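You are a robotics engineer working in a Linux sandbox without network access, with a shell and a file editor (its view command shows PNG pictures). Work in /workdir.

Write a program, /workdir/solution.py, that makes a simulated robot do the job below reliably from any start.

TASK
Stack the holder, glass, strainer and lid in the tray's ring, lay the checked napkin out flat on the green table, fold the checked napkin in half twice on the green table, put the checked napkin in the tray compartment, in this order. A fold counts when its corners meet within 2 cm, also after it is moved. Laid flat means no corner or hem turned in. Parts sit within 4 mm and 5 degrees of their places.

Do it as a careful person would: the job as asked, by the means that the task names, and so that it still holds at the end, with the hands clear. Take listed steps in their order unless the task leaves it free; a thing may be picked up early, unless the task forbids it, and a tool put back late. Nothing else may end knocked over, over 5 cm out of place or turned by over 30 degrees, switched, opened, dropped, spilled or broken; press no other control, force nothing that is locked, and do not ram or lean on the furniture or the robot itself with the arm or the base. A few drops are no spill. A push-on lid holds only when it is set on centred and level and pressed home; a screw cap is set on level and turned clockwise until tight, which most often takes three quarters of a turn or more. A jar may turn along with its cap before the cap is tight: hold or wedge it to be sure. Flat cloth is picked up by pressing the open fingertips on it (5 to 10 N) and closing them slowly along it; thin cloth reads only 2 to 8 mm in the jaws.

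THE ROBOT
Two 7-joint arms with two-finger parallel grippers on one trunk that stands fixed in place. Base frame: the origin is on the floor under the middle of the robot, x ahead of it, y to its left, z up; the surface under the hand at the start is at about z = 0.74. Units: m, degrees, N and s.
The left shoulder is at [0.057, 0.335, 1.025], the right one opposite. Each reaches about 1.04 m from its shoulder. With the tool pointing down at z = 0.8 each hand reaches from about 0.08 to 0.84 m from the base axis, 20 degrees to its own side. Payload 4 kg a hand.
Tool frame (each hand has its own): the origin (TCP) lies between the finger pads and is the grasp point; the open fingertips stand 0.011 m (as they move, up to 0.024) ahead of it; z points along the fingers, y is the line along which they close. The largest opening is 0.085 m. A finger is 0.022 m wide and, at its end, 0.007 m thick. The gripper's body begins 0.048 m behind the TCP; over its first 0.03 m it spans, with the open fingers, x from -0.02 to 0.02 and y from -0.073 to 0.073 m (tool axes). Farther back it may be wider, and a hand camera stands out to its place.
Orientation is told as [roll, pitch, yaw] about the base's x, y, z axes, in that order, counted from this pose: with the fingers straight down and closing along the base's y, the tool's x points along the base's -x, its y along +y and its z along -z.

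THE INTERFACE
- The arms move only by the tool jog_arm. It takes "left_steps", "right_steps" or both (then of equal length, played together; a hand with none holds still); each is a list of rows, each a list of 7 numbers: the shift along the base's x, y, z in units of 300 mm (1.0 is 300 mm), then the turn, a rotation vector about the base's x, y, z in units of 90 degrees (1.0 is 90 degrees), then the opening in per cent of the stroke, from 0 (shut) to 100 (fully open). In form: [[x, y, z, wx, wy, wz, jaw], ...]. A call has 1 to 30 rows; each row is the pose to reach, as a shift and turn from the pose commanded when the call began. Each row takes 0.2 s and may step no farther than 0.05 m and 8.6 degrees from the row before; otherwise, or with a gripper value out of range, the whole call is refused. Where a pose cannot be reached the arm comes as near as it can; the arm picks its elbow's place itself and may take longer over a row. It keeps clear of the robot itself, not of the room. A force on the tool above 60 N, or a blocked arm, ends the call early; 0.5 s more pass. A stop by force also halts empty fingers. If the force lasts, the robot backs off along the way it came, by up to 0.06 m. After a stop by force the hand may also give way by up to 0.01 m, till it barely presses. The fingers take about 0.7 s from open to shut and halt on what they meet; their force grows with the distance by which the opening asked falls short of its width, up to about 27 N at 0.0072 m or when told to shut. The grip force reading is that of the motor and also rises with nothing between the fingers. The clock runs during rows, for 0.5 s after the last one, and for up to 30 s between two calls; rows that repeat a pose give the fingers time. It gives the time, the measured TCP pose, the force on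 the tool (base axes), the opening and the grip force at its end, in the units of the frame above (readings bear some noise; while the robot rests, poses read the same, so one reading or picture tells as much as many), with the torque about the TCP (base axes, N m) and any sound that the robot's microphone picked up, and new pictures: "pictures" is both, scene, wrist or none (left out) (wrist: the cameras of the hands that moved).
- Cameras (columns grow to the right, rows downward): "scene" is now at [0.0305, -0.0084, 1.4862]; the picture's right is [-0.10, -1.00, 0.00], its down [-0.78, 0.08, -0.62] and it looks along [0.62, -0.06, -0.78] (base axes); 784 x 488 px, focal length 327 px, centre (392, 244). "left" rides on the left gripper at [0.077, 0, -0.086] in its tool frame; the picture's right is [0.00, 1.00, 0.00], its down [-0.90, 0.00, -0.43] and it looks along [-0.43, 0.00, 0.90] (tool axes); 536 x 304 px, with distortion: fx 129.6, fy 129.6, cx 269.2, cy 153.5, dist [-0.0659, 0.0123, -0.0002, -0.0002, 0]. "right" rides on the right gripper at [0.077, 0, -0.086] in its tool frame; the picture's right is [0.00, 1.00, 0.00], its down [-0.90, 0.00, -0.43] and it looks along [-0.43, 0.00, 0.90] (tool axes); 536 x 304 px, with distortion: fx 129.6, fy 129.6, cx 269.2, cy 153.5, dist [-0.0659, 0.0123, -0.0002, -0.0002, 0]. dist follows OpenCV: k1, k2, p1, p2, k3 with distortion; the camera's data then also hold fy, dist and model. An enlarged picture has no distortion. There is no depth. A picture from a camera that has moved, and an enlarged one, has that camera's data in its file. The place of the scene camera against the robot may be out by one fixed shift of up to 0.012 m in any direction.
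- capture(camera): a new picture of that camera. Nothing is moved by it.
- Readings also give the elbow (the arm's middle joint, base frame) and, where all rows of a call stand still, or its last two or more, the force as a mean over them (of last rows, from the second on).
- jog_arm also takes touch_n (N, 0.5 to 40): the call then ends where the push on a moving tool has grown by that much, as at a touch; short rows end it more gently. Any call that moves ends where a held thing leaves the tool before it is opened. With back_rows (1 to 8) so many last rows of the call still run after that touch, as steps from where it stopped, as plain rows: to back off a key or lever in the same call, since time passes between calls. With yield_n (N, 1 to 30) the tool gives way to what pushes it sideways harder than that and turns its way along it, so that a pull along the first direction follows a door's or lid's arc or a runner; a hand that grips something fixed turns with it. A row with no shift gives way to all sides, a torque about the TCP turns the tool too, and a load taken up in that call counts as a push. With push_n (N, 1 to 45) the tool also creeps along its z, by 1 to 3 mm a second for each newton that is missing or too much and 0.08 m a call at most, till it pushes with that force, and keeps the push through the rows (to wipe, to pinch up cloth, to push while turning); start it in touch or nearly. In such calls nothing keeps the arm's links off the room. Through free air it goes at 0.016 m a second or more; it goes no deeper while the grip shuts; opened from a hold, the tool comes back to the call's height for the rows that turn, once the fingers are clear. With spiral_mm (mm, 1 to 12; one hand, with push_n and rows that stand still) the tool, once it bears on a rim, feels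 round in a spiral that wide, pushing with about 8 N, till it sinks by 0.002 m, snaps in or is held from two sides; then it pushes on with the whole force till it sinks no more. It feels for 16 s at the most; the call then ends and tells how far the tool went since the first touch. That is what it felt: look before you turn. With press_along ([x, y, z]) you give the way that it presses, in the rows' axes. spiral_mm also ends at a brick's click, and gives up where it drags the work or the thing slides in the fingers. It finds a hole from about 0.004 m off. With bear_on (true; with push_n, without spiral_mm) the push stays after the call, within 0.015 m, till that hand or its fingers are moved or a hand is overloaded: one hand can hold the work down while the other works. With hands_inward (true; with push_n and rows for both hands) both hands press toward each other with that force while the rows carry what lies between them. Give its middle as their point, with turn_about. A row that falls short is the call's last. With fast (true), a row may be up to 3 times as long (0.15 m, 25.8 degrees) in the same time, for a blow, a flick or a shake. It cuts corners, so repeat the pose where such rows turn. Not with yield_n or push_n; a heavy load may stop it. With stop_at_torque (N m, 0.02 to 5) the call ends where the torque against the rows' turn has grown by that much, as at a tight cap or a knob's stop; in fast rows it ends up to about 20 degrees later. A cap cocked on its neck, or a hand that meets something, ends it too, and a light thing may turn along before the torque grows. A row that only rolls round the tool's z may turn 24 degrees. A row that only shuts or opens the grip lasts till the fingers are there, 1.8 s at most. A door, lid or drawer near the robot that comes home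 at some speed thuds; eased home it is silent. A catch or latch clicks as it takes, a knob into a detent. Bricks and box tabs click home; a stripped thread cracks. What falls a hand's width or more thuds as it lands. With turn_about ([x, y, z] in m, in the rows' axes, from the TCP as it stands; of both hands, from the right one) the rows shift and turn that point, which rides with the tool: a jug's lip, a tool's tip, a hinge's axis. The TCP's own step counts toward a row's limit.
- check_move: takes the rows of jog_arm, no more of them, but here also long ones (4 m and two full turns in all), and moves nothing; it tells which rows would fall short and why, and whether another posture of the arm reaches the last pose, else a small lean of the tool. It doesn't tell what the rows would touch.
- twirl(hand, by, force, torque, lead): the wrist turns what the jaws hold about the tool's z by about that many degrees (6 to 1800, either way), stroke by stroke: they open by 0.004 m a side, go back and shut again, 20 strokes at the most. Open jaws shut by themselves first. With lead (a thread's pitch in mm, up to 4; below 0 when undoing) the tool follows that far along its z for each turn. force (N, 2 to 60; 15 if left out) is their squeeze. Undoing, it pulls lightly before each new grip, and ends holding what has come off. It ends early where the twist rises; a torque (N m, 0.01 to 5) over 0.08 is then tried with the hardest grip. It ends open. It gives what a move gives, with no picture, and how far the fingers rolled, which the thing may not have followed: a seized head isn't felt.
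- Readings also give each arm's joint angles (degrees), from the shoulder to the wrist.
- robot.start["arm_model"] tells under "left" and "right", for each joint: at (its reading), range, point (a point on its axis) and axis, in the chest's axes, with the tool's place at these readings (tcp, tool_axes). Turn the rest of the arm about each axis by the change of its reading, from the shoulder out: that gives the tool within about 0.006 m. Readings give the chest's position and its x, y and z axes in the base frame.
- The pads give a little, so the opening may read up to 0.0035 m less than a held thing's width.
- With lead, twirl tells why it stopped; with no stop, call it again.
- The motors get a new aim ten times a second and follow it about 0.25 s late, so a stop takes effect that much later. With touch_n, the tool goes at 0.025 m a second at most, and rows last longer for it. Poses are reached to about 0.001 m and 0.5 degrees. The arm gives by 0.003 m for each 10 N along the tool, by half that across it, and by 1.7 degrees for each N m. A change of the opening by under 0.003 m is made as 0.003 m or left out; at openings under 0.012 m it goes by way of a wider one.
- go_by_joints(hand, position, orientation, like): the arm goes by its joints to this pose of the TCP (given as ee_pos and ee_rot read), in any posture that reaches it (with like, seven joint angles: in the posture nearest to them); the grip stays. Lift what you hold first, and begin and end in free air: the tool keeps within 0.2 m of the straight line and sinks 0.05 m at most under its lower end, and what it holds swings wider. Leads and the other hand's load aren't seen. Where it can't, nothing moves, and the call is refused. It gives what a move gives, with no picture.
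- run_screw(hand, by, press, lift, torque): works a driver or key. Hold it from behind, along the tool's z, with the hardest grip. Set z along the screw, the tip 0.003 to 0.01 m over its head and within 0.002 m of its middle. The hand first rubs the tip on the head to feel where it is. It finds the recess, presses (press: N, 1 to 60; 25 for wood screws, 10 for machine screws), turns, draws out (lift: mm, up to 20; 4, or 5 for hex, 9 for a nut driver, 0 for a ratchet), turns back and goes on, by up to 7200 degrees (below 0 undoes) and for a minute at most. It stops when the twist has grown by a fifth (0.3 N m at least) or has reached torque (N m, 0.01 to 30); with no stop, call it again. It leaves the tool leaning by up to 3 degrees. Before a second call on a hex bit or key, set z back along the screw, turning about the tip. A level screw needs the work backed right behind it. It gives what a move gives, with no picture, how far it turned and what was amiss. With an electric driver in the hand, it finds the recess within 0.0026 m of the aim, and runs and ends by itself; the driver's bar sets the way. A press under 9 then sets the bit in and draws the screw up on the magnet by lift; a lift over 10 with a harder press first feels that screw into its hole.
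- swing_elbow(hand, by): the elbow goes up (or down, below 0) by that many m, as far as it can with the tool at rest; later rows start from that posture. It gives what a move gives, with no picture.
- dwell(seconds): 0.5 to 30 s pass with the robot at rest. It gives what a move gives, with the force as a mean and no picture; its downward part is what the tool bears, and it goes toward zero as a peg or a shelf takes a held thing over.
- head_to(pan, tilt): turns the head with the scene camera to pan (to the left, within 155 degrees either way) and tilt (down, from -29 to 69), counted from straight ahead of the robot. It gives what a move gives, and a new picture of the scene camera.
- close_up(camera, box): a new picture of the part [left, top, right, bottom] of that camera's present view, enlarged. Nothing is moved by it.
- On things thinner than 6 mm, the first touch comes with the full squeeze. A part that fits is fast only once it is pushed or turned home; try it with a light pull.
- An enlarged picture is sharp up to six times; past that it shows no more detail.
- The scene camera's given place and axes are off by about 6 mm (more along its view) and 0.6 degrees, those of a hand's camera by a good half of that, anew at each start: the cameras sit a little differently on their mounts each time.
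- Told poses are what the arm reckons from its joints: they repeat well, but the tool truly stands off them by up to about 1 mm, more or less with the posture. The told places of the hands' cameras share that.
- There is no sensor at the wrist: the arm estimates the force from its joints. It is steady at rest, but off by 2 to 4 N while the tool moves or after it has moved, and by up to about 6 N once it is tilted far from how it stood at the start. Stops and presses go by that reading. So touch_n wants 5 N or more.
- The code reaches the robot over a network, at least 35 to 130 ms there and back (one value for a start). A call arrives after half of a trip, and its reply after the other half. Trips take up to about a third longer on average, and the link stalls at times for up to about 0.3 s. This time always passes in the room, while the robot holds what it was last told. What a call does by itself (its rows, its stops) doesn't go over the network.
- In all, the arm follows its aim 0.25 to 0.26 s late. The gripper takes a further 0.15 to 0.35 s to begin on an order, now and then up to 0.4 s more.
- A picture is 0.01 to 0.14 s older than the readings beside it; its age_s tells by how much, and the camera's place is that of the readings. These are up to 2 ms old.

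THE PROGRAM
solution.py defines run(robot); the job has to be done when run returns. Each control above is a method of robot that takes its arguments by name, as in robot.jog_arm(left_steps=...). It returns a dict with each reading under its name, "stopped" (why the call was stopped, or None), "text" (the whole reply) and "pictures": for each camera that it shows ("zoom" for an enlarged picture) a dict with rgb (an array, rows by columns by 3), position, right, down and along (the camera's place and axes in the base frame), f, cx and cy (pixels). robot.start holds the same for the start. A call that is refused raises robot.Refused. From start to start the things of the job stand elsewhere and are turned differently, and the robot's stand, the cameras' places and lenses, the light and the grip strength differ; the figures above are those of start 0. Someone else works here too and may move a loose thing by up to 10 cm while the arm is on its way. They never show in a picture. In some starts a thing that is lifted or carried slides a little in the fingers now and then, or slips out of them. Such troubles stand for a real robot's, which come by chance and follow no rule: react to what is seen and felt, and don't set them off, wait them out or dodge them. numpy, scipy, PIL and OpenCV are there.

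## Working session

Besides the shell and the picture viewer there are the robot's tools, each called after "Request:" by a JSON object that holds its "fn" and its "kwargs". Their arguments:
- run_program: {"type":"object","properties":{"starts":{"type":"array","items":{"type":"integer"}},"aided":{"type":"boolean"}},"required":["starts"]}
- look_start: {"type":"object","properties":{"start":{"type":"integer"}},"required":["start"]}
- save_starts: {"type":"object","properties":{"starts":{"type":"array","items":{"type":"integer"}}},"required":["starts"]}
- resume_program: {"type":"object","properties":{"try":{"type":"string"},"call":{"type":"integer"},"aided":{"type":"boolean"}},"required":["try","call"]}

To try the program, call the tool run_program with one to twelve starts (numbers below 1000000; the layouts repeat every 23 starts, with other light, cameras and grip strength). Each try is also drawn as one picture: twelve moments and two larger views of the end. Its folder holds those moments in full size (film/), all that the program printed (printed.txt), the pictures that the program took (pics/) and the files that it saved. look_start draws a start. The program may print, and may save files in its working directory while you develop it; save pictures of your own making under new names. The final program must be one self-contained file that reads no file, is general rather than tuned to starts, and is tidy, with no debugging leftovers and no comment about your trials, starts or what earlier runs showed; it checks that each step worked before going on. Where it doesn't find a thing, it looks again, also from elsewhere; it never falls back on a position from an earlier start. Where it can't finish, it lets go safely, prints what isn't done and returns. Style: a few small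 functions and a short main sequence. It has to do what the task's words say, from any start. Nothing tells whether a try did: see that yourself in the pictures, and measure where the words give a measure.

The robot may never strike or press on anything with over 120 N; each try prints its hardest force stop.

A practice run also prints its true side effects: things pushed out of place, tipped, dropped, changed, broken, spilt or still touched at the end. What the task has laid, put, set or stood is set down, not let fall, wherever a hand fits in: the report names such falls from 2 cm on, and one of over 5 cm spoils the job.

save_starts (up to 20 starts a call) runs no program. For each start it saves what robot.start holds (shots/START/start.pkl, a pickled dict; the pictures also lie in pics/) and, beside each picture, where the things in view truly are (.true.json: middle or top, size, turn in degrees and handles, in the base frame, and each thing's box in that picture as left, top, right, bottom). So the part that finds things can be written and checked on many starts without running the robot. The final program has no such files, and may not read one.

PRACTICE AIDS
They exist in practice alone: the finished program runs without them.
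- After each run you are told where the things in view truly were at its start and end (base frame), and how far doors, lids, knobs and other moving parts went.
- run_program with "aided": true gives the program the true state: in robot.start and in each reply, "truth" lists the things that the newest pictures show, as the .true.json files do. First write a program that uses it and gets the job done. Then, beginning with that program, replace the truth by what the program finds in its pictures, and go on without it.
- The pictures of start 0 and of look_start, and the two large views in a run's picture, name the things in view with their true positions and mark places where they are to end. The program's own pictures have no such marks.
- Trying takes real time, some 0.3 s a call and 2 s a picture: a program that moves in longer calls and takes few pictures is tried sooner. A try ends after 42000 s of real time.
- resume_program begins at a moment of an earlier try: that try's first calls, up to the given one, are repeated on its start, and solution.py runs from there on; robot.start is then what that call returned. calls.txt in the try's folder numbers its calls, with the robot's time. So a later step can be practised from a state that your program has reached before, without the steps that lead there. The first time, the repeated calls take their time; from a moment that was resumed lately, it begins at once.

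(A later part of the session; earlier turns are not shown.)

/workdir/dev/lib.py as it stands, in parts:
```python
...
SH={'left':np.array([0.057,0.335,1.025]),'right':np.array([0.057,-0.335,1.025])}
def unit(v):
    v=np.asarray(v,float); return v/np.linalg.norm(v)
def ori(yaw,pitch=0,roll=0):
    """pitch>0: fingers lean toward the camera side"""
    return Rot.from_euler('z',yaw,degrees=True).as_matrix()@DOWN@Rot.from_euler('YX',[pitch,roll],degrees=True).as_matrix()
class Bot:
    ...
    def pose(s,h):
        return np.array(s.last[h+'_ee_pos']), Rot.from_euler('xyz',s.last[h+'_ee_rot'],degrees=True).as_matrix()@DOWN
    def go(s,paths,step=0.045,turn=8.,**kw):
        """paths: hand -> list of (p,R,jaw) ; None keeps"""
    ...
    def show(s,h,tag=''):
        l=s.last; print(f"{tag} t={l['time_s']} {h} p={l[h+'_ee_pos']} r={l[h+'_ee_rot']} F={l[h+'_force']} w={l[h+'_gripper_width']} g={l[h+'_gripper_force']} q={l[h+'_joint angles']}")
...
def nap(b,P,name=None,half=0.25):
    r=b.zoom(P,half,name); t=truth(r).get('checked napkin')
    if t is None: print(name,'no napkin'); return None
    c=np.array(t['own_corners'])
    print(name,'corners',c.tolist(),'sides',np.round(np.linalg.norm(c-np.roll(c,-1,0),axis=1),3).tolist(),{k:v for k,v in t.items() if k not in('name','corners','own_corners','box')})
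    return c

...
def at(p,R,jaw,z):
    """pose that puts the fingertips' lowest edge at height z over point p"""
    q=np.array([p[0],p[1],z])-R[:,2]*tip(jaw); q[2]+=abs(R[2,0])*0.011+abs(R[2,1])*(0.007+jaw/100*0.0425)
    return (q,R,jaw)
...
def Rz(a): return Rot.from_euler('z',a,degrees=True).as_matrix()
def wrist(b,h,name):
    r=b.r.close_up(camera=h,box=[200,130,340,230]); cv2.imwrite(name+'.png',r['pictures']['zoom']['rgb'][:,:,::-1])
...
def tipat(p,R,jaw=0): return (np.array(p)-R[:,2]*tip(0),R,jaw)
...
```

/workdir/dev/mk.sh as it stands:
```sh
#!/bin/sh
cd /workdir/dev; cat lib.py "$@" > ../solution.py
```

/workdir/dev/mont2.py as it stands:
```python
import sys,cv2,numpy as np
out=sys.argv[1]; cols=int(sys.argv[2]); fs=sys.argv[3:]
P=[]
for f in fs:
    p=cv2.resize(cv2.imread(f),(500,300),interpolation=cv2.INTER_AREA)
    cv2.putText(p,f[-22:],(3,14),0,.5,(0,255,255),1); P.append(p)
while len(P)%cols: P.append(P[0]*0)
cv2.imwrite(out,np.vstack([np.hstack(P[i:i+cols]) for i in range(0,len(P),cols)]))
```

Request:
{"fn": "resume_program", "kwargs": {"try": "006_start3", "call": 12, "aided": true}}

```text
start 3: the program ran to its end; ended at 39 s after 16 calls; force stops 0; side effects: none; picture: runs/008_start3/film.png
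truly, at the start (base frame, m): glass holder middle [0.725, 0.345, 0.781], turned -28.0 degrees; tea glass middle [0.616, 0.324, 0.795], turned -86.0 degrees; tea strainer middle [0.533, 0.319, 0.783], turned -86.0 degrees; strainer lid middle [0.447, 0.345, 0.766], turned 120.0 degrees; checked napkin middle [0.639, -0.208, 0.752], its own corners [[0.576, -0.089, 0.74], [0.441, -0.213, 0.741], [0.714, -0.323, 0.741], [0.837, -0.195, 0.741]], 56% lying open; green table top [0.715, 0.01, 0.74], turned -90.0 degrees; tray compartment top [0.528, 0.095, 0.746], turned -90.0 degrees; narrow board middle [0.588, 0.322, 0.746], turned -86.0 degrees; tea tray middle [0.58, 0.095, 0.75], turned -90.0 degrees
truly, at the end (base frame, m): glass holder middle [0.725, 0.345, 0.781], turned -28.0 degrees; tea glass middle [0.616, 0.324, 0.795], turned -86.0 degrees; tea strainer middle [0.533, 0.319, 0.783], turned -86.0 degrees; strainer lid middle [0.447, 0.345, 0.766], turned 120.0 degrees; checked napkin middle [0.468, -0.193, 0.743], its own corners [[0.393, -0.038, 0.741], [0.404, -0.348, 0.741], [0.439, -0.348, 0.743], [0.47, -0.048, 0.743]], 44% lying open; green table top [0.715, 0.01, 0.74], turned -90.0 degrees; tea tray middle [0.58, 0.095, 0.75], turned -90.0 degrees; narrow board middle [0.588, 0.322, 0.746], turned -86.0 degrees
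pinched t=30.2 left p=[0.6815, -0.0796, 0.7674] r=[0.1, 18.3, 134.8] F=[1.4, 0.4, 6.3] w=0.0016 g=43.7 q=[31.5, 63.2, 0.1, 56.1, -6.5, 43.2, 17.8]
pinched t=30.2 right p=[0.6792, -0.3241, 0.7656] r=[0.6, 0.1, -135.2] F=[-0.7, -0.8, 6.6] w=0.0012 g=43.6 q=[-3.6, 58.2, -9.2, 65.9, 9.9, 56.1, 38.1]
a corners [[0.415, -0.037, 0.741], [0.401, -0.349, 0.741], [0.6, -0.335, 0.811], [0.616, -0.077, 0.807]] sides [0.312, 0.211, 0.259, 0.215] {'centre': [0.541, -0.2, 0.762], 'top_z': 0.841, 'lies_open': 0.69}
 t=32.6 left p=[0.6005, -0.0731, 0.8494] r=[-3.3, 20.7, 133.7] F=[-0.1, -0.5, 2.3] w=0.0016 g=43.9 q=[38.2, 46.2, 3.1, 78.1, -4.1, 34.8, 12.1]
 t=32.6 right p=[0.5965, -0.3215, 0.8531] r=[2.7, 3.1, -134.7] F=[-0.2, -0.6, -3.8] w=0.0012 g=44.4 q=[-6.1, 39.7, -11.1, 88.0, 9.2, 49.1, 37.2]
b corners [[0.393, -0.037, 0.741], [0.403, -0.349, 0.741], [0.434, -0.34, 0.743], [0.458, -0.059, 0.743]] sides [0.312, 0.032, 0.282, 0.069] {'centre': [0.468, -0.192, 0.744], 'top_z': 0.773, 'lies_open': 0.43}
c corners [[0.393, -0.038, 0.741], [0.404, -0.348, 0.741], [0.439, -0.348, 0.743], [0.47, -0.048, 0.743]] sides [0.31, 0.035, 0.302, 0.078] {'centre': [0.468, -0.193, 0.743], 'top_z': 0.757, 'lies_open': 0.44}
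real 135.6948356628418 [(6, 2.5, 6.4), (6, 2.5, 12.1), (11, 2.7, 25.9), (5, 2.4, 23.1), (8, 2.5, 24.1), (10, 3.9, 26.5)]
```

```bash
cd /workdir/runs/008_start3; python3 ../../dev/mont2.py /tmp/m.png 3 l0.png l1.png l2.png r0.png r1.png r2.png a.png b.png c.png
```

```text
(no output)
```

View /tmp/m.png

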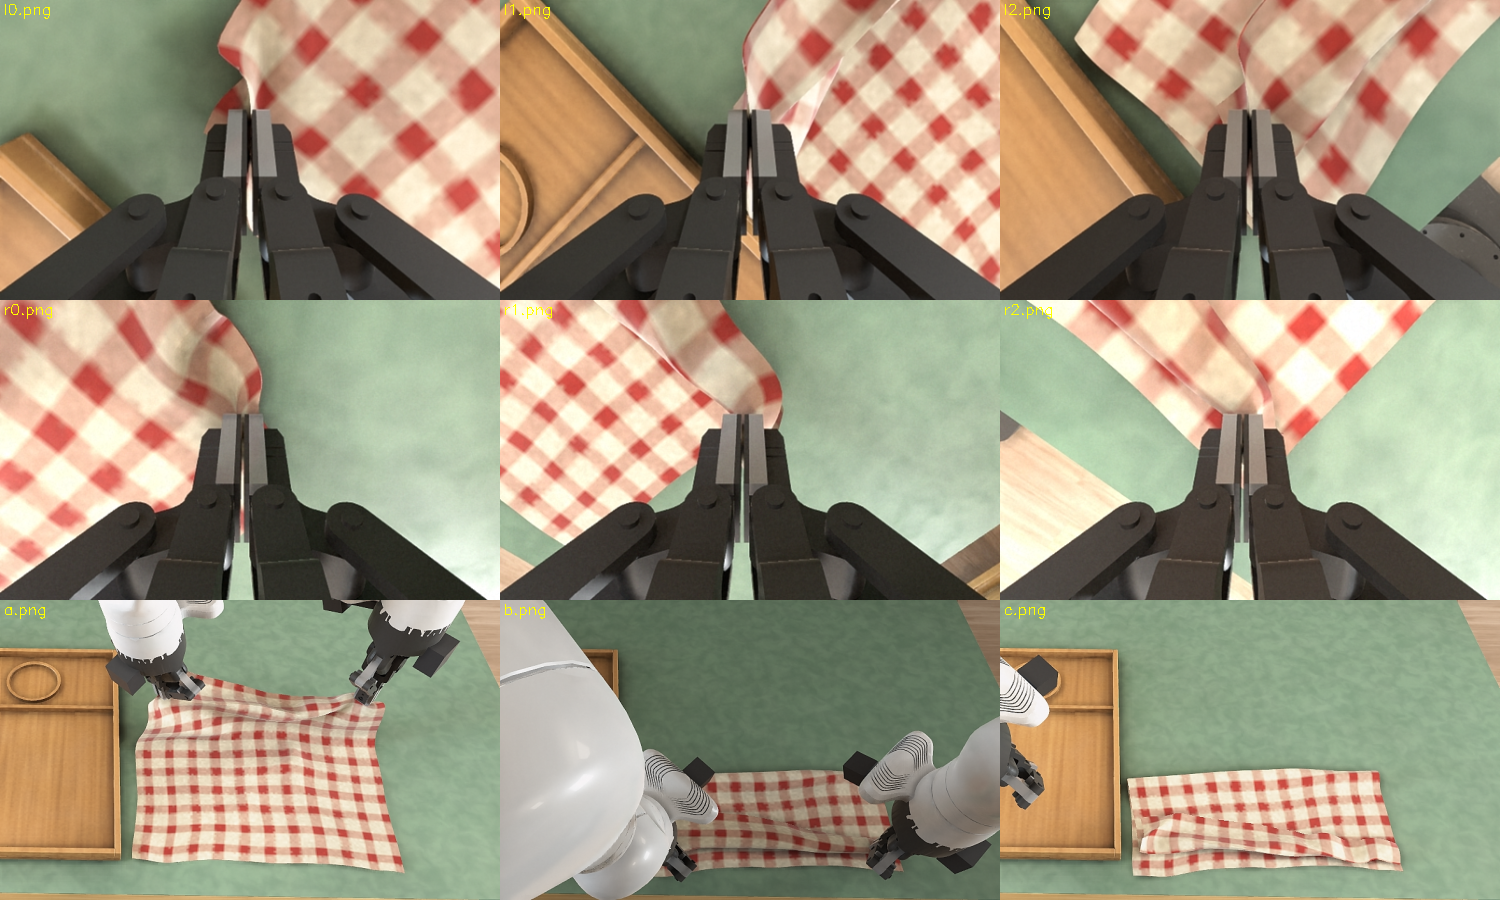

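```bash
cd /workdir/dev
cat >> lib.py <<'E'
def pinch3(b,jobs,jaw=42,f=7,n=6):
    b.go({h:[at(p,R,jaw,0.79),at(p,R,jaw,0.743)] for h,(p,R) in jobs.items()})
    b.go({h:[(None,None,None)]*2+[(None,None,jaw*(1-t)) for t in np.linspace(0,1,n+1)[1:]]+[(None,None,0)]*3 for h in jobs},push_n=f,press_along=[0,0,-1])
    for h in jobs: b.show(h,'pinched')
E
cat > e5.py <<'E'
def run(robot):
    b=Bot(robot); t0=time.time()
    c=np.array([[0.417, -0.037, 0.741], [0.401, -0.35, 0.741], [0.713, -0.36, 0.741], [0.72, -0.048, 0.741]]); C=c.mean(0)
    ml=(c[0]+c[3])/2; mr=(c[1]+c[2])/2; u=unit(mr-ml); n=np.array([-u[1],u[0],0])
    a=np.degrees(np.arctan2(n[1],n[0]))
    RL=ori(-270+a,10); RR=ori(-270+a,0)
    P={'left':ml+u*0.014,'right':mr-u*0.014}; R={'left':RL,'right':RR}
    b.go({'left':[([0.55,0.05,0.87],RL,42)],'right':[([0.5,-0.4,0.87],RR,42)]})
    pinch3(b,{h:(P[h],R[h]) for h in P})
    wrist(b,'left','l0'); wrist(b,'right','r0')
    def path(pts): return {h:[tipat(P[h]+n*x+[0,-0.02,z],R[h]) for x,z in pts] for h in P}
    b.go(path([(0,0.03),(0,0.18)]),step=0.03)
    nap(b,C,'a'); wrist(b,'left','l1'); wrist(b,'right','r1'); b.show('left'); b.show('right')
    b.go(path([(0.06,0.17),(0.02,0.14),(-0.14,0.012)]),step=0.03)
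    nap(b,C,'b'); wrist(b,'left','l2'); wrist(b,'right','r2')
    b.go({h:[(None,None,15),(None,None,30),(None,None,30),(None,None,30),(b.pose(h)[0]+[-0.02,0,0.04],),(b.pose(h)[0]+[0,0.2 if h=='left' else -0.15,0.15],)] for h in SH})
    nap(b,C,'c')
    print('real',time.time()-t0,b.tm)
E
./mk.sh e5.py
```

```text
(no output)
```

Request:
{"fn": "resume_program", "kwargs": {"try": "006_start3", "call": 12, "aided": true}}

```text
start 3: the program ran to its end; ended at 52 s after 16 calls; force stops 0; side effects: none; picture: runs/009_start3/film.png
truly, at the start (base frame, m): glass holder middle [0.725, 0.345, 0.781], turned -28.0 degrees; tea glass middle [0.616, 0.324, 0.795], turned -86.0 degrees; tea strainer middle [0.533, 0.319, 0.783], turned -86.0 degrees; strainer lid middle [0.447, 0.345, 0.766], turned 120.0 degrees; checked napkin middle [0.639, -0.208, 0.752], its own corners [[0.576, -0.089, 0.74], [0.441, -0.213, 0.741], [0.714, -0.323, 0.741], [0.837, -0.195, 0.741]], 56% lying open; green table top [0.715, 0.01, 0.74], turned -90.0 degrees; tray compartment top [0.528, 0.095, 0.746], turned -90.0 degrees; narrow board middle [0.588, 0.322, 0.746], turned -86.0 degrees; tea tray middle [0.58, 0.095, 0.75], turned -90.0 degrees
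truly, at the end (base frame, m): glass holder middle [0.725, 0.345, 0.781], turned -28.0 degrees; tea glass middle [0.616, 0.324, 0.795], turned -86.0 degrees; tea strainer middle [0.533, 0.319, 0.783], turned -86.0 degrees; strainer lid middle [0.447, 0.345, 0.766], turned 120.0 degrees; checked napkin middle [0.488, -0.218, 0.742], its own corners [[0.556, -0.056, 0.743], [0.554, -0.373, 0.741], [0.559, -0.378, 0.741], [0.567, -0.061, 0.741]], 52% lying open; green table top [0.715, 0.01, 0.74], turned -90.0 degrees; tray compartment top [0.528, 0.095, 0.746], turned -90.0 degrees; tea tray middle [0.58, 0.095, 0.75], turned -90.0 degrees; narrow board middle [0.588, 0.322, 0.746], turned -86.0 degrees
pinched t=42.9 left p=[0.5692, -0.0536, 0.7659] r=[-0.1, 10.1, 87.8] F=[0.4, -1.5, 7.0] w=0.002 g=43.7 q=[26.9, 57.9, -12.1, 68.4, 2.1, 49.0, 57.9]
pinched t=42.9 right p=[0.5583, -0.3414, 0.7656] r=[-0.3, 0.1, 87.6] F=[-1.7, -0.9, 6.0] w=0.002 g=43.6 q=[8.5, 46.0, 15.8, 96.1, -17.5, 40.1, -76.2]
a corners [[0.58, -0.063, 0.777], [0.55, -0.37, 0.772], [0.549, -0.376, 0.774], [0.579, -0.065, 0.777]] sides [0.309, 0.006, 0.312, 0.002] {'centre': [0.562, -0.221, 0.845], 'top_z': 0.931, 'lies_open': 0.11}
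 t=45.1 left p=[0.5675, -0.0713, 0.9406] r=[0.4, 9.5, 87.9] F=[0.0, -2.2, 1.6] w=0.002 g=44.2 q=[29.1, 48.6, -12.9, 53.2, 1.7, 73.8, 54.5]
 t=45.1 right p=[0.5554, -0.3613, 0.9406] r=[0.1, 0.2, 88.2] F=[-1.0, -0.7, -1.8] w=0.002 g=43.7 q=[9.3, 31.2, 20.6, 85.8, -11.4, 65.2, -78.4]
b corners [[0.556, -0.056, 0.743], [0.553, -0.373, 0.741], [0.558, -0.379, 0.741], [0.566, -0.061, 0.742]] sides [0.317, 0.008, 0.318, 0.011] {'centre': [0.488, -0.218, 0.743], 'top_z': 0.767, 'lies_open': 0.51}
c corners [[0.556, -0.056, 0.743], [0.554, -0.373, 0.741], [0.559, -0.378, 0.741], [0.567, -0.061, 0.741]] sides [0.317, 0.007, 0.317, 0.012] {'centre': [0.488, -0.218, 0.742], 'top_z': 0.757, 'lies_open': 0.52}
real 337.10768580436707 [(12, 4.3, 11.7), (5, 1.5, 7.9), (11, 14.6, 172.3), (7, 2.2, 30.6), (12, 3.2, 52.9), (11, 3.9, 35.9)]
```

```bash
cd /workdir/runs/009_start3; python3 ../../dev/mont2.py /tmp/m.png 3 l0.png l1.png l2.png r0.png r1.png r2.png a.png b.png c.png; cat calls.txt | tail -18
```

```text
11 19.4 s jog_arm
12 22.5 s jog_arm
13 26.8 s jog_arm
14 28.3 s jog_arm
15 42.9 s jog_arm
16 42.9 s close_up
17 43.0 s close_up
18 45.1 s jog_arm
19 45.1 s capture
20 45.2 s close_up
21 45.3 s close_up
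22 45.4 s close_up
23 48.3 s jog_arm
24 48.4 s close_up
25 48.6 s close_up
26 48.7 s close_up
27 52.2 s jog_arm
28 52.2 s close_up
```

View /tmp/m.png

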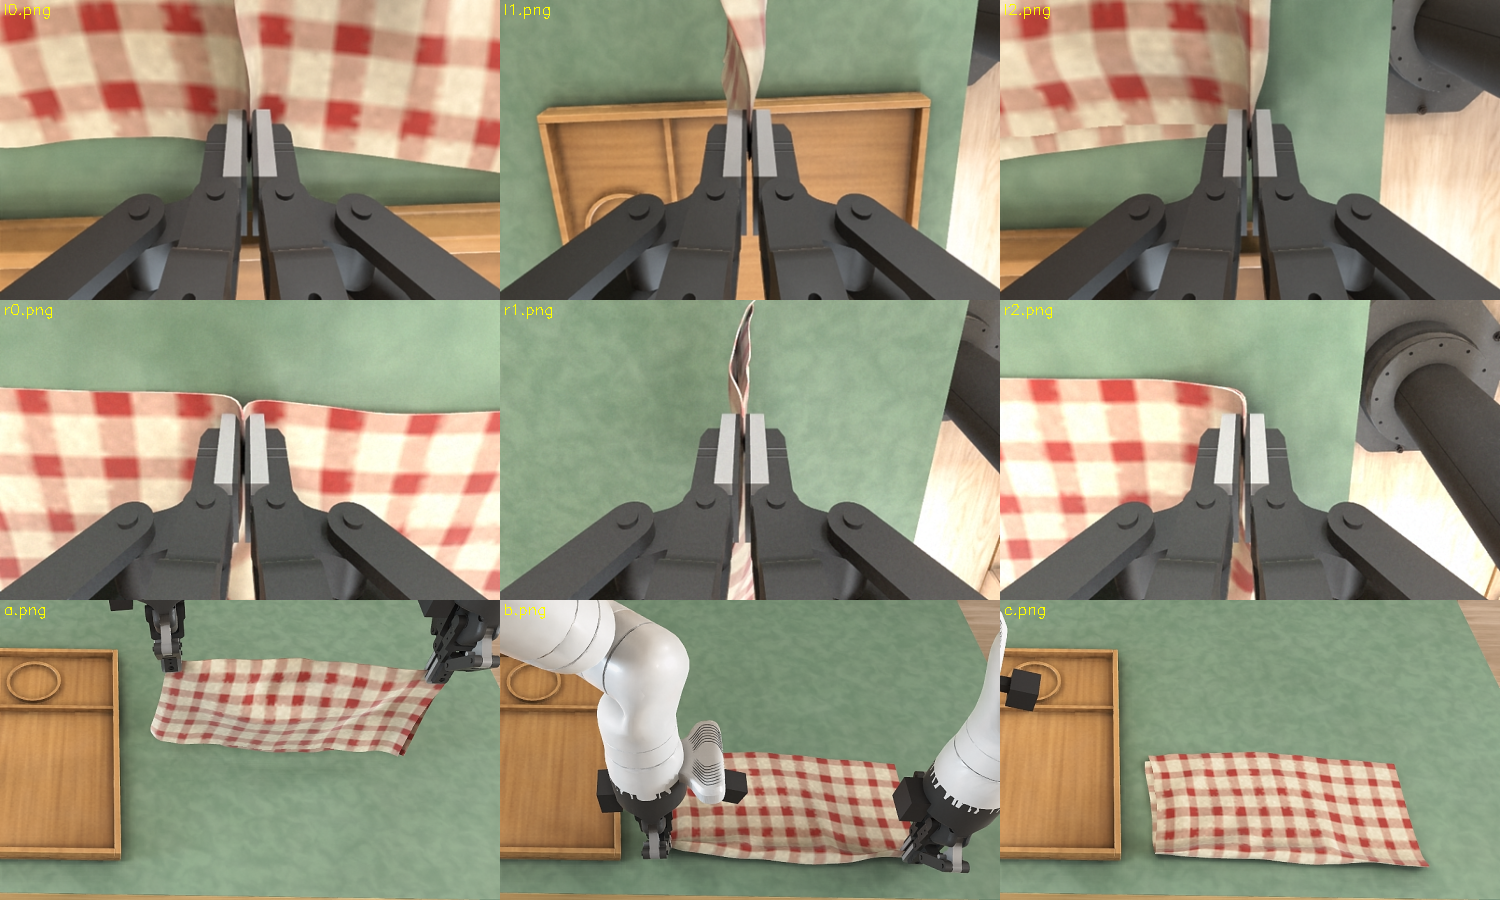

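```bash
cd /workdir/dev
cat >> lib.py <<'E'
def pinch3(b,jobs,jaw=42,f=7,n=6,hi=0.79):
    b.go({h:[at(p,R,jaw,hi),at(p,R,jaw,0.744)] for h,(p,R) in jobs.items()})
    b.go({h:[(None,None,None)]*2+[(b.pose(h)[0]+R[:,0]*[1,1,0]*0.0006*(i%2),None,jaw*(1-t)) for i,t in enumerate(list(np.linspace(0,1,n+1)[1:])+[1,1,1],1)] for h,(p,R) in jobs.items()},push_n=f,press_along=[0,0,-1])
    for h in jobs: b.show(h,'pinched')
E
cat > e6.py <<'E'
def run(robot):
    b=Bot(robot); t0=time.time()
    C=np.array([0.5,-0.217,0.74])
    P={'left':np.array([0.428,-0.217,.74]),'right':np.array([0.546,-0.217,.74])}; R={'left':ori(-180,35),'right':ori(-180,-12)}
    b.go({'left':[([0.40,-0.05,0.87],R['left'],50),at(P['left'],R['left'],50,0.80)],'right':[([0.58,-0.35,0.87],R['right'],50),at(P['right'],R['right'],50,0.80)]})
    b.show('left'); b.show('right')
    pinch3(b,{h:(P[h],R[h]) for h in P},jaw=50)
    wrist(b,'left','l0'); wrist(b,'right','r0')
    M=(P['left']+P['right'])/2
    def path(pts): return {h:[tipat(M+Rz(a)@(P[h]-M)+[x,0,z],Rz(a)@R[h]) for x,z,a in pts] for h in P}
    b.go(path([(0,0.03,0),(0,0.18,0)]),step=0.03)
    nap(b,C+[0,0,.08],'a'); wrist(b,'left','l1'); wrist(b,'right','r1'); b.show('left'); b.show('right')
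    b.go(path([(0.14,0.18,-90),(0.10,0.14,-90),(-0.05,0.014,-90)]),step=0.03)
    b.show('left'); b.show('right')
    nap(b,C,'b'); wrist(b,'left','l2'); wrist(b,'right','r2')
    b.go({h:[(b.pose(h)[0]+[-0.001,0,0],None,15),(b.pose(h)[0]+[-0.002,0,0],None,30),(b.pose(h)[0]+[-0.003,0,0],None,30),(b.pose(h)[0]+[-0.004,0,0],None,30),(b.pose(h)[0]+[-0.02,0,0.04],),(b.pose(h)[0]+[0,0.2 if h=='left' else -0.2,0.15],)] for h in SH})
    nap(b,C,'c')
    print('real',time.time()-t0,b.tm)
E
./mk.sh e6.py
```

```text
(no output)
```

Request:
{"fn": "resume_program", "kwargs": {"try": "009_start3", "call": 27, "aided": true}}

```text
start 3: the program ran to its end; ended at 74 s after 16 calls; force stops 0; side effects: none; picture: runs/010_start3/film.png
truly, at the start (base frame, m): glass holder middle [0.725, 0.345, 0.781], turned -28.0 degrees; tea glass middle [0.616, 0.324, 0.795], turned -86.0 degrees; tea strainer middle [0.533, 0.319, 0.783], turned -86.0 degrees; strainer lid middle [0.447, 0.345, 0.766], turned 120.0 degrees; checked napkin middle [0.639, -0.208, 0.752], its own corners [[0.576, -0.089, 0.74], [0.441, -0.213, 0.741], [0.714, -0.323, 0.741], [0.837, -0.195, 0.741]], 56% lying open; green table top [0.715, 0.01, 0.74], turned -90.0 degrees; tray compartment top [0.528, 0.095, 0.746], turned -90.0 degrees; narrow board middle [0.588, 0.322, 0.746], turned -86.0 degrees; tea tray middle [0.58, 0.095, 0.75], turned -90.0 degrees
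truly, at the end (base frame, m): glass holder middle [0.725, 0.345, 0.781], turned -28.0 degrees; tea glass middle [0.616, 0.324, 0.795], turned -86.0 degrees; tea strainer middle [0.533, 0.319, 0.783], turned -86.0 degrees; strainer lid middle [0.447, 0.345, 0.766], turned 120.0 degrees; checked napkin middle [0.514, -0.18, 0.751], its own corners [[0.612, -0.124, 0.741], [0.553, -0.166, 0.741], [0.573, -0.278, 0.741], [0.579, -0.291, 0.741]], 35% lying open; green table top [0.715, 0.01, 0.74], turned -90.0 degrees; tray compartment top [0.528, 0.095, 0.746], turned -90.0 degrees; tea tray middle [0.58, 0.095, 0.75], turned -90.0 degrees; narrow board middle [0.588, 0.322, 0.746], turned -86.0 degrees
 t=57.4 left p=[0.4163, -0.2175, 0.8235] r=[-0.3, 34.9, -179.8] F=[-0.4, 0.1, 2.2] w=0.0428 g=0.0 q=[90.3, 56.9, 36.0, 77.6, 5.5, 39.7, -75.9]
 t=57.4 right p=[0.5502, -0.2159, 0.8224] r=[0.4, -12.0, -180.0] F=[-1.9, -2.5, -0.7] w=0.0428 g=0.0 q=[10.4, 47.8, -2.4, 77.8, -0.4, 66.3, -11.9]
pinched t=63.3 left p=[0.4171, -0.2174, 0.7672] r=[0.6, 35.5, -179.7] F=[1.1, -0.6, 7.3] w=0.0016 g=43.9 q=[90.6, 62.3, 36.1, 79.5, 4.7, 32.8, -78.8]
pinched t=63.3 right p=[0.5524, -0.2179, 0.7672] r=[-0.1, -11.8, -179.8] F=[-1.8, -1.3, 6.0] w=0.0016 g=44.0 q=[9.9, 52.6, -2.4, 79.5, -0.6, 59.5, -11.0]
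a corners [[0.432, -0.184, 0.745], [0.45, -0.265, 0.741], [0.546, -0.222, 0.772], [0.566, -0.214, 0.776]] sides [0.083, 0.11, 0.022, 0.141] {'centre': [0.454, -0.217, 0.834], 'top_z': 0.931, 'lies_open': 0.15}
 t=65.3 left p=[0.4131, -0.2164, 0.9376] r=[-0.3, 34.6, 179.7] F=[1.5, 0.6, 3.4] w=0.0016 g=43.7 q=[90.2, 47.1, 36.4, 72.7, 7.4, 52.0, -70.5]
 t=65.3 right p=[0.5498, -0.2172, 0.9404] r=[-0.1, -12.3, 179.7] F=[-2.2, -1.2, -2.5] w=0.0016 g=44.0 q=[10.0, 40.1, -2.5, 69.3, -1.1, 82.6, -12.1]
 t=70.6 left p=[0.437, -0.144, 0.774] r=[-0.1, 35.2, 90.0] F=[0.1, -1.6, 1.5] w=0.0016 g=44.4 q=[13.6, 58.0, -40.2, 99.2, 22.3, 10.0, 37.1]
 t=70.6 right p=[0.4367, -0.2809, 0.7769] r=[-0.2, -12.2, 90.1] F=[0.5, 0.2, -2.1] w=0.0016 g=43.6 q=[1.9, 35.8, 6.3, 120.0, -34.0, 29.3, -56.2]
b corners [[0.613, -0.124, 0.741], [0.554, -0.166, 0.741], [0.572, -0.275, 0.741], [0.58, -0.287, 0.741]] sides [0.072, 0.11, 0.014, 0.166] {'centre': [0.51, -0.181, 0.752], 'top_z': 0.802, 'lies_open': 0.31}
c corners [[0.612, -0.124, 0.741], [0.553, -0.166, 0.741], [0.573, -0.278, 0.741], [0.579, -0.291, 0.741]] sides [0.072, 0.114, 0.014, 0.17] {'centre': [0.514, -0.18, 0.751], 'top_z': 0.786, 'lies_open': 0.35}
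real 304.5210199356079 [(16, 5.2, 18.6), (3, 1.1, 10.1), (11, 4.8, 83.9), (6, 2.0, 36.3), (21, 5.3, 96.1), (11, 3.1, 34.3)]
```

```bash
cd /workdir/runs/010_start3; python3 ../../dev/mont2.py /tmp/m.png 3 l0.png l1.png l2.png r0.png r1.png r2.png a.png b.png c.png; cat calls.txt | tail -3
```

```text
41 70.8 s close_up
42 73.7 s jog_arm
43 73.7 s close_up
```

View /tmp/m.png

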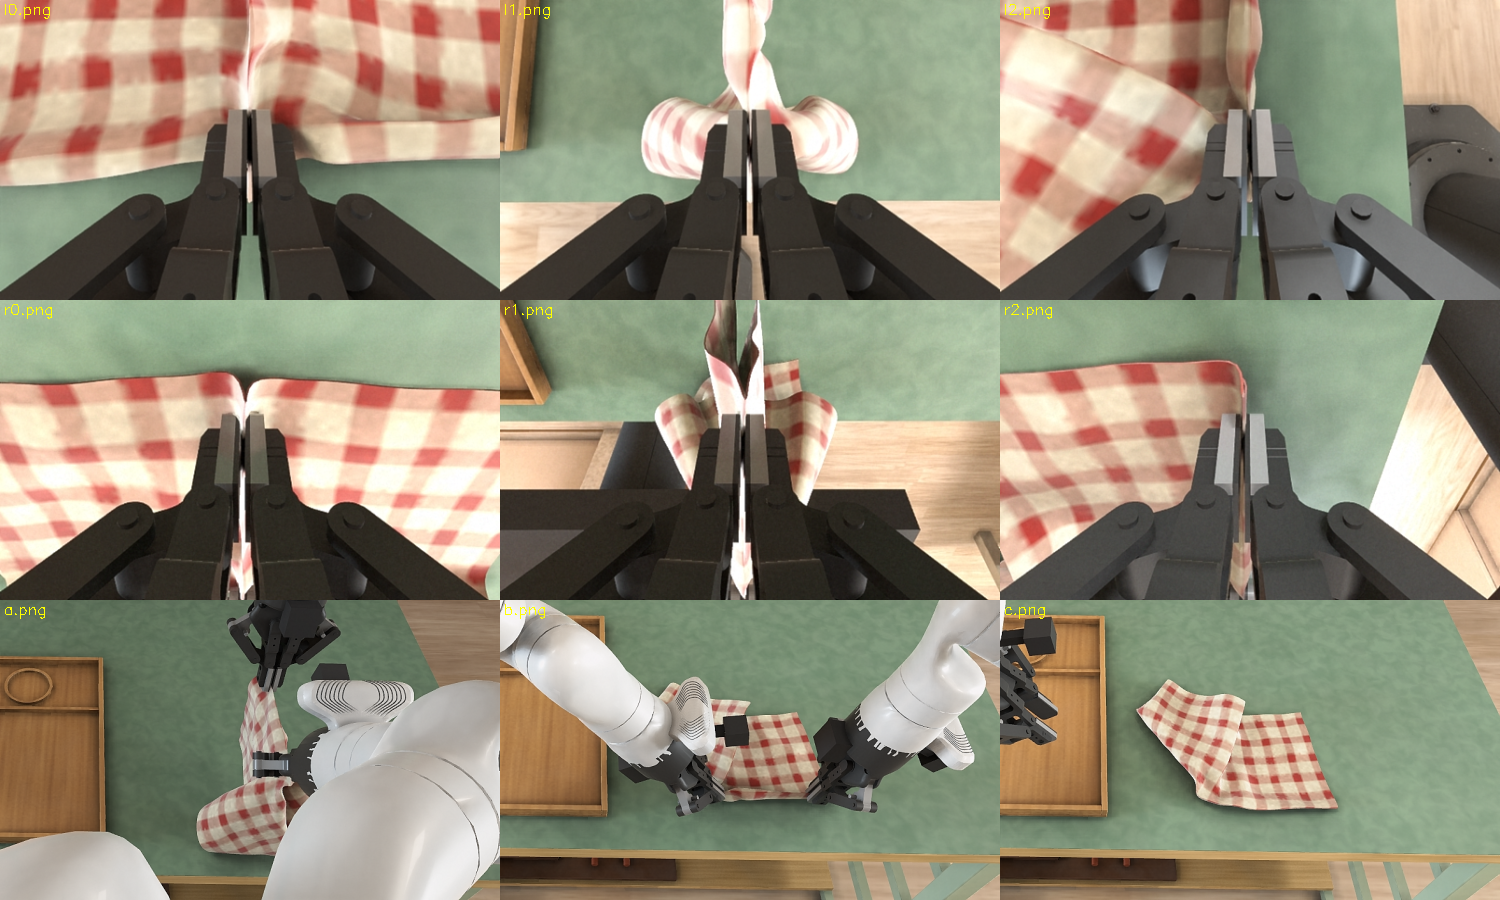

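```bash
cd /workdir/dev
cat > e7.py <<'E'
def pinch4(b,jobs,f=7,n=6):
    # jobs: h->(p,R,jaw,shift)
    b.go({h:[at(p,R,jaw,0.78),at(p,R,jaw,0.745)] for h,(p,R,jaw,s) in jobs.items()})
    b.go({h:[(None,None,None)]*2+[(b.pose(h)[0]+np.array(s)*t+R[:,0]*[1,1,0]*0.0006*(i%2),None,jaw*(1-t)) for i,t in enumerate(list(np.linspace(0,1,n+1)[1:])+[1,1,1],1)] for h,(p,R,jaw,s) in jobs.items()},push_n=f,press_along=[0,0,-1])
    for h in jobs: b.show(h,'pinched')
def run(robot):
    b=Bot(robot); t0=time.time()
    C=np.array([0.5,-0.217,0.74]); RL=ori(-270); RR=ori(-270)
    b.go({'left':[([0.5,-0.05,0.85],RL,50)],'right':[([0.5,-0.38,0.85],RR,50)]})
    # left: plain, 18 N, wide. right: outer finger beyond the open hem, inner finger still
    pinch4(b,{'left':([0.49,-0.078],RL,80,[0,0,0]),'right':([0.545,-0.355],RR,60,[-0.0255,0,0])},f=18,n=12)
    wrist(b,'left','l0'); wrist(b,'right','r0'); nap(b,C,'a')
    b.go({h:[(b.pose(h)[0]+[0,0,0.06],)] for h in SH},step=0.03)
    wrist(b,'left','l1'); wrist(b,'right','r1'); nap(b,C,'b')
    for h in SH: b.show(h)
    print('real',time.time()-t0,b.tm)
E
./mk.sh e7.py
```

```text
(no output)
```

Request:
{"fn": "resume_program", "kwargs": {"try": "009_start3", "call": 27, "aided": true}}

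```text
start 3: the program ran to its end; ended at 61 s after 11 calls; force stops 0; side effects: tea napkin is still touched; picture: runs/011_start3/film.png
truly, at the start (base frame, m): glass holder middle [0.725, 0.345, 0.781], turned -28.0 degrees; tea glass middle [0.616, 0.324, 0.795], turned -86.0 degrees; tea strainer middle [0.533, 0.319, 0.783], turned -86.0 degrees; strainer lid middle [0.447, 0.345, 0.766], turned 120.0 degrees; checked napkin middle [0.639, -0.208, 0.752], its own corners [[0.576, -0.089, 0.74], [0.441, -0.213, 0.741], [0.714, -0.323, 0.741], [0.837, -0.195, 0.741]], 56% lying open; green table top [0.715, 0.01, 0.74], turned -90.0 degrees; tray compartment top [0.528, 0.095, 0.746], turned -90.0 degrees; narrow board middle [0.588, 0.322, 0.746], turned -86.0 degrees; tea tray middle [0.58, 0.095, 0.75], turned -90.0 degrees
truly, at the end (base frame, m): glass holder middle [0.725, 0.345, 0.781], turned -28.0 degrees; tea glass middle [0.616, 0.324, 0.795], turned -86.0 degrees; tea strainer middle [0.533, 0.319, 0.783], turned -86.0 degrees; strainer lid middle [0.447, 0.345, 0.766], turned 120.0 degrees; checked napkin middle [0.484, -0.216, 0.758], its own corners [[0.53, -0.052, 0.748], [0.54, -0.363, 0.748], [0.52, -0.378, 0.794], [0.522, -0.064, 0.751]], 38% lying open; green table top [0.715, 0.01, 0.74], turned -90.0 degrees; tray compartment top [0.528, 0.095, 0.746], turned -90.0 degrees; tea tray middle [0.58, 0.095, 0.75], turned -90.0 degrees; narrow board middle [0.588, 0.322, 0.746], turned -86.0 degrees
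pinched t=58.8 left p=[0.4902, -0.0822, 0.7659] r=[-0.5, 1.0, 89.9] F=[-2.9, -2.0, 17.4] w=0.006 g=5.1 q=[39.3, 55.0, -8.1, 73.2, 8.1, 51.2, 41.2]
pinched t=58.8 right p=[0.5256, -0.3563, 0.7662] r=[-1.0, 0.1, 90.1] F=[1.8, -0.8, 17.0] w=0.0056 g=9.6 q=[6.6, 43.0, 15.1, 103.6, -18.2, 34.8, -70.3]
a corners [[0.538, -0.062, 0.75], [0.538, -0.366, 0.741], [0.528, -0.378, 0.743], [0.534, -0.066, 0.747]] sides [0.304, 0.016, 0.312, 0.006] {'centre': [0.487, -0.221, 0.745], 'top_z': 0.77, 'lies_open': 0.42}
b corners [[0.53, -0.052, 0.748], [0.54, -0.363, 0.748], [0.52, -0.378, 0.794], [0.522, -0.064, 0.751]] sides [0.311, 0.052, 0.317, 0.015] {'centre': [0.484, -0.216, 0.758], 'top_z': 0.818, 'lies_open': 0.38}
 t=60.6 left p=[0.4905, -0.0785, 0.8145] r=[-0.2, 0.6, 89.9] F=[0.4, -0.4, 1.0] w=0.0024 g=43.7 q=[38.8, 51.1, -8.8, 71.5, 7.7, 57.4, 41.6]
 t=60.6 right p=[0.5195, -0.3569, 0.8151] r=[0.0, 0.0, 90.0] F=[-1.2, 1.0, -1.4] w=0.002 g=44.0 q=[8.3, 37.5, 17.8, 102.3, -16.0, 42.6, -72.1]
real 134.89605402946472 [(5, 1.5, 5.9), (3, 1.2, 8.0), (17, 3.9, 77.3), (2, 1.8, 26.4)]
```

```bash
cd /workdir/runs/011_start3; python3 ../../dev/mont2.py /tmp/m.png 3 l0.png r0.png a.png l1.png r1.png b.png
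```

```text
(no output)
```

View /tmp/m.png

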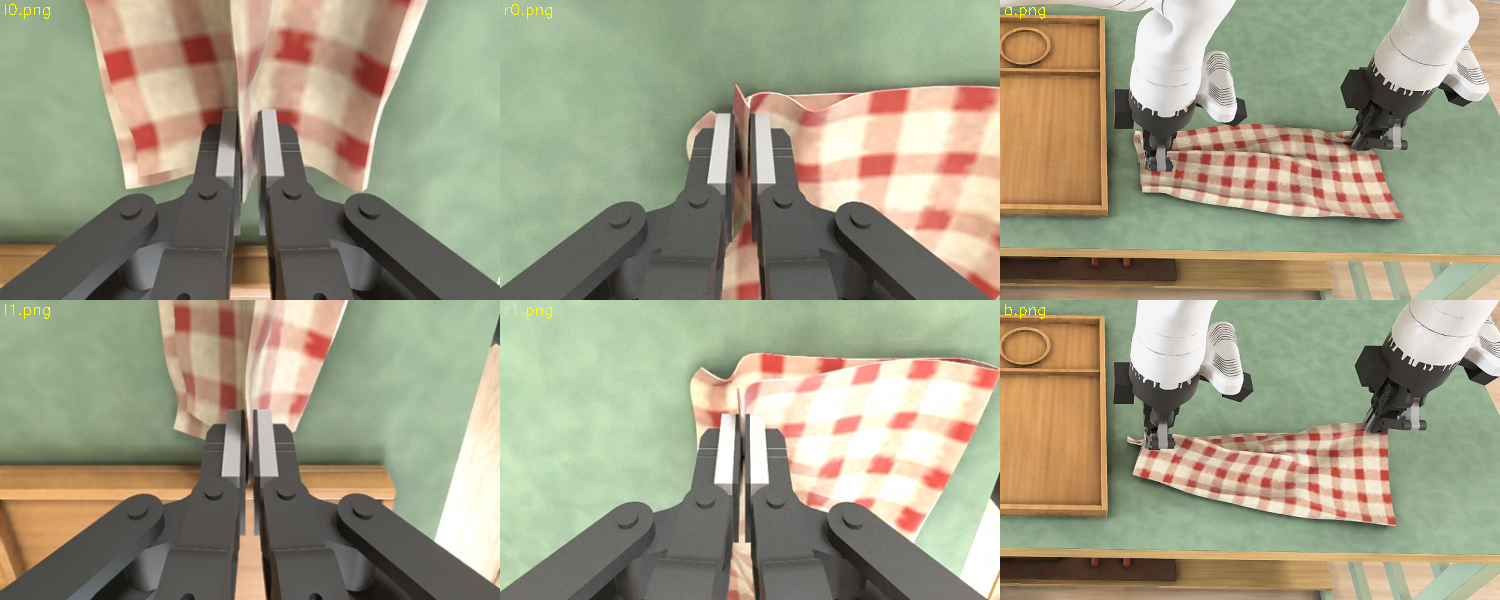

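```bash
cd /workdir/dev
cat >> lib.py <<'E'
def pinch4(b,jobs,jaw=80,f=18,n=12):
    b.go({h:[at(p,R,jaw,0.78),at(p,R,jaw,0.745)] for h,(p,R) in jobs.items()})
    b.go({h:[(None,None,None)]*2+[(b.pose(h)[0]+R[:,0]*[1,1,0]*0.0006*(i%2),None,jaw*(1-t)) for i,t in enumerate(list(np.linspace(0,1,n+1)[1:])+[1,1,1,1,1],1)] for h,(p,R) in jobs.items()},push_n=f,press_along=[0,0,-1])
    for h in jobs: b.show(h,'pinched')
def letgo(b,d,jaw=30):
    d=np.array(d,float)
    b.go({h:[(b.pose(h)[0]+d*0.001*i,None,j) for i,j in enumerate([jaw/2,jaw,jaw,jaw],1)]+[(b.pose(h)[0]+d*0.03+[0,0,0.04],),(b.pose(h)[0]+[0,0.2 if h=='left' else -0.2,0.15],)] for h in SH})
E
cat > e8.py <<'E'
def run(robot):
    b=Bot(robot); t0=time.time()
    C=np.array([0.5,-0.217,0.74])
    P={'left':np.array([0.428,-0.217,.74]),'right':np.array([0.540,-0.217,.74])}; R={'left':ori(-180,35),'right':ori(-180,-12)}
    b.go({'left':[([0.40,-0.05,0.87],R['left'],80),at(P['left'],R['left'],80,0.80)],'right':[([0.58,-0.35,0.87],R['right'],80),at(P['right'],R['right'],80,0.80)]})
    pinch4(b,{h:(P[h],R[h]) for h in P})
    wrist(b,'left','l0'); wrist(b,'right','r0'); nap(b,C)
    M=(P['left']+P['right'])/2
    def path(pts): return {h:[tipat(M+Rz(a)@(P[h]-M)+[x,0,z],Rz(a)@R[h]) for x,z,a in pts] for h in P}
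    b.go(path([(0,0.03,0),(0,0.16,0)]),step=0.03)
    c=nap(b,C+[0,0,.08],'a'); wrist(b,'left','l1'); wrist(b,'right','r1'); b.show('left'); b.show('right')
    if min(b.last[h+'_gripper_width'] for h in SH)<0.0021 and np.ptp(c[:,0])>0.08: return
    b.go(path([(0.14,0.16,-90),(0.10,0.12,-90),(-0.03,0.014,-90)]),step=0.03)
    nap(b,C,'b'); wrist(b,'left','l2'); wrist(b,'right','r2')
    letgo(b,[-1,0,0])
    nap(b,C,'c')
    print('real',time.time()-t0,b.tm)
E
./mk.sh e8.py
```

```text
(no output)
```

Request:
{"fn": "resume_program", "kwargs": {"try": "009_start3", "call": 27, "aided": true}}

```text
start 3: the program ran to its end; ended at 76 s after 17 calls; force stops 0; side effects: none; picture: runs/012_start3/film.png
truly, at the start (base frame, m): glass holder middle [0.725, 0.345, 0.781], turned -28.0 degrees; tea glass middle [0.616, 0.324, 0.795], turned -86.0 degrees; tea strainer middle [0.533, 0.319, 0.783], turned -86.0 degrees; strainer lid middle [0.447, 0.345, 0.766], turned 120.0 degrees; checked napkin middle [0.639, -0.208, 0.752], its own corners [[0.576, -0.089, 0.74], [0.441, -0.213, 0.741], [0.714, -0.323, 0.741], [0.837, -0.195, 0.741]], 56% lying open; green table top [0.715, 0.01, 0.74], turned -90.0 degrees; tray compartment top [0.528, 0.095, 0.746], turned -90.0 degrees; narrow board middle [0.588, 0.322, 0.746], turned -86.0 degrees; tea tray middle [0.58, 0.095, 0.75], turned -90.0 degrees
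truly, at the end (base frame, m): glass holder middle [0.725, 0.345, 0.781], turned -28.0 degrees; tea glass middle [0.616, 0.324, 0.795], turned -86.0 degrees; tea strainer middle [0.533, 0.319, 0.783], turned -86.0 degrees; strainer lid middle [0.447, 0.345, 0.766], turned 120.0 degrees; checked napkin middle [0.504, -0.204, 0.748], its own corners [[0.616, -0.171, 0.751], [0.581, -0.229, 0.741], [0.556, -0.296, 0.741], [0.579, -0.291, 0.741]], 30% lying open; green table top [0.715, 0.01, 0.74], turned -90.0 degrees; tray compartment top [0.528, 0.095, 0.746], turned -90.0 degrees; tea tray middle [0.58, 0.095, 0.75], turned -90.0 degrees; narrow board middle [0.588, 0.322, 0.746], turned -86.0 degrees
pinched t=65.8 left p=[0.42, -0.2225, 0.7671] r=[1.2, 35.8, -179.9] F=[0.8, -1.0, 17.5] w=0.0024 g=43.9 q=[90.3, 62.6, 36.0, 78.9, 4.7, 32.2, -78.6]
pinched t=65.8 right p=[0.5475, -0.2154, 0.7671] r=[-0.3, -10.9, -179.7] F=[-0.9, 0.3, 17.8] w=0.002 g=44.0 q=[10.2, 51.7, -2.5, 81.7, -0.6, 57.3, -11.2]
None corners [[0.548, -0.086, 0.743], [0.551, -0.351, 0.741], [0.57, -0.34, 0.741], [0.561, -0.091, 0.741]] sides [0.265, 0.022, 0.249, 0.014] {'centre': [0.486, -0.22, 0.744], 'top_z': 0.776, 'lies_open': 0.42}
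a corners [[0.486, -0.172, 0.741], [0.511, -0.236, 0.741], [0.555, -0.223, 0.767], [0.558, -0.203, 0.763]] sides [0.069, 0.053, 0.021, 0.081] {'centre': [0.472, -0.211, 0.83], 'top_z': 0.919, 'lies_open': 0.09}
 t=68.1 left p=[0.4135, -0.2113, 0.9091] r=[-1.1, 33.9, 179.8] F=[0.3, -0.2, 2.0] w=0.0024 g=43.7 q=[89.8, 49.0, 36.0, 74.3, 6.7, 49.9, -71.3]
 t=68.1 right p=[0.5419, -0.2198, 0.9132] r=[0.2, -12.9, -179.8] F=[-1.7, -0.4, 0.1] w=0.002 g=44.0 q=[10.0, 40.9, -2.5, 73.2, -0.8, 78.6, -11.6]
b corners [[0.614, -0.169, 0.751], [0.581, -0.228, 0.741], [0.556, -0.296, 0.741], [0.579, -0.289, 0.741]] sides [0.068, 0.072, 0.024, 0.125] {'centre': [0.506, -0.204, 0.751], 'top_z': 0.786, 'lies_open': 0.25}
c corners [[0.616, -0.171, 0.751], [0.581, -0.229, 0.741], [0.556, -0.296, 0.741], [0.579, -0.291, 0.741]] sides [0.068, 0.072, 0.024, 0.126] {'centre': [0.504, -0.204, 0.748], 'top_z': 0.785, 'lies_open': 0.3}
real 389.01520824432373 [(16, 5.3, 21.3), (2, 1.0, 8.8), (19, 7.3, 139.6), (6, 2.3, 40.1), (20, 4.8, 106.4), (12, 3.3, 38.0)]
```

```bash
cd /workdir/runs/012_start3; python3 ../../dev/mont2.py /tmp/m.png 3 $(ls l?.png r?.png ?.png); tail -3 calls.txt
```

```text
42 73.1 s close_up
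43 76.2 s jog_arm
44 76.2 s close_up
```

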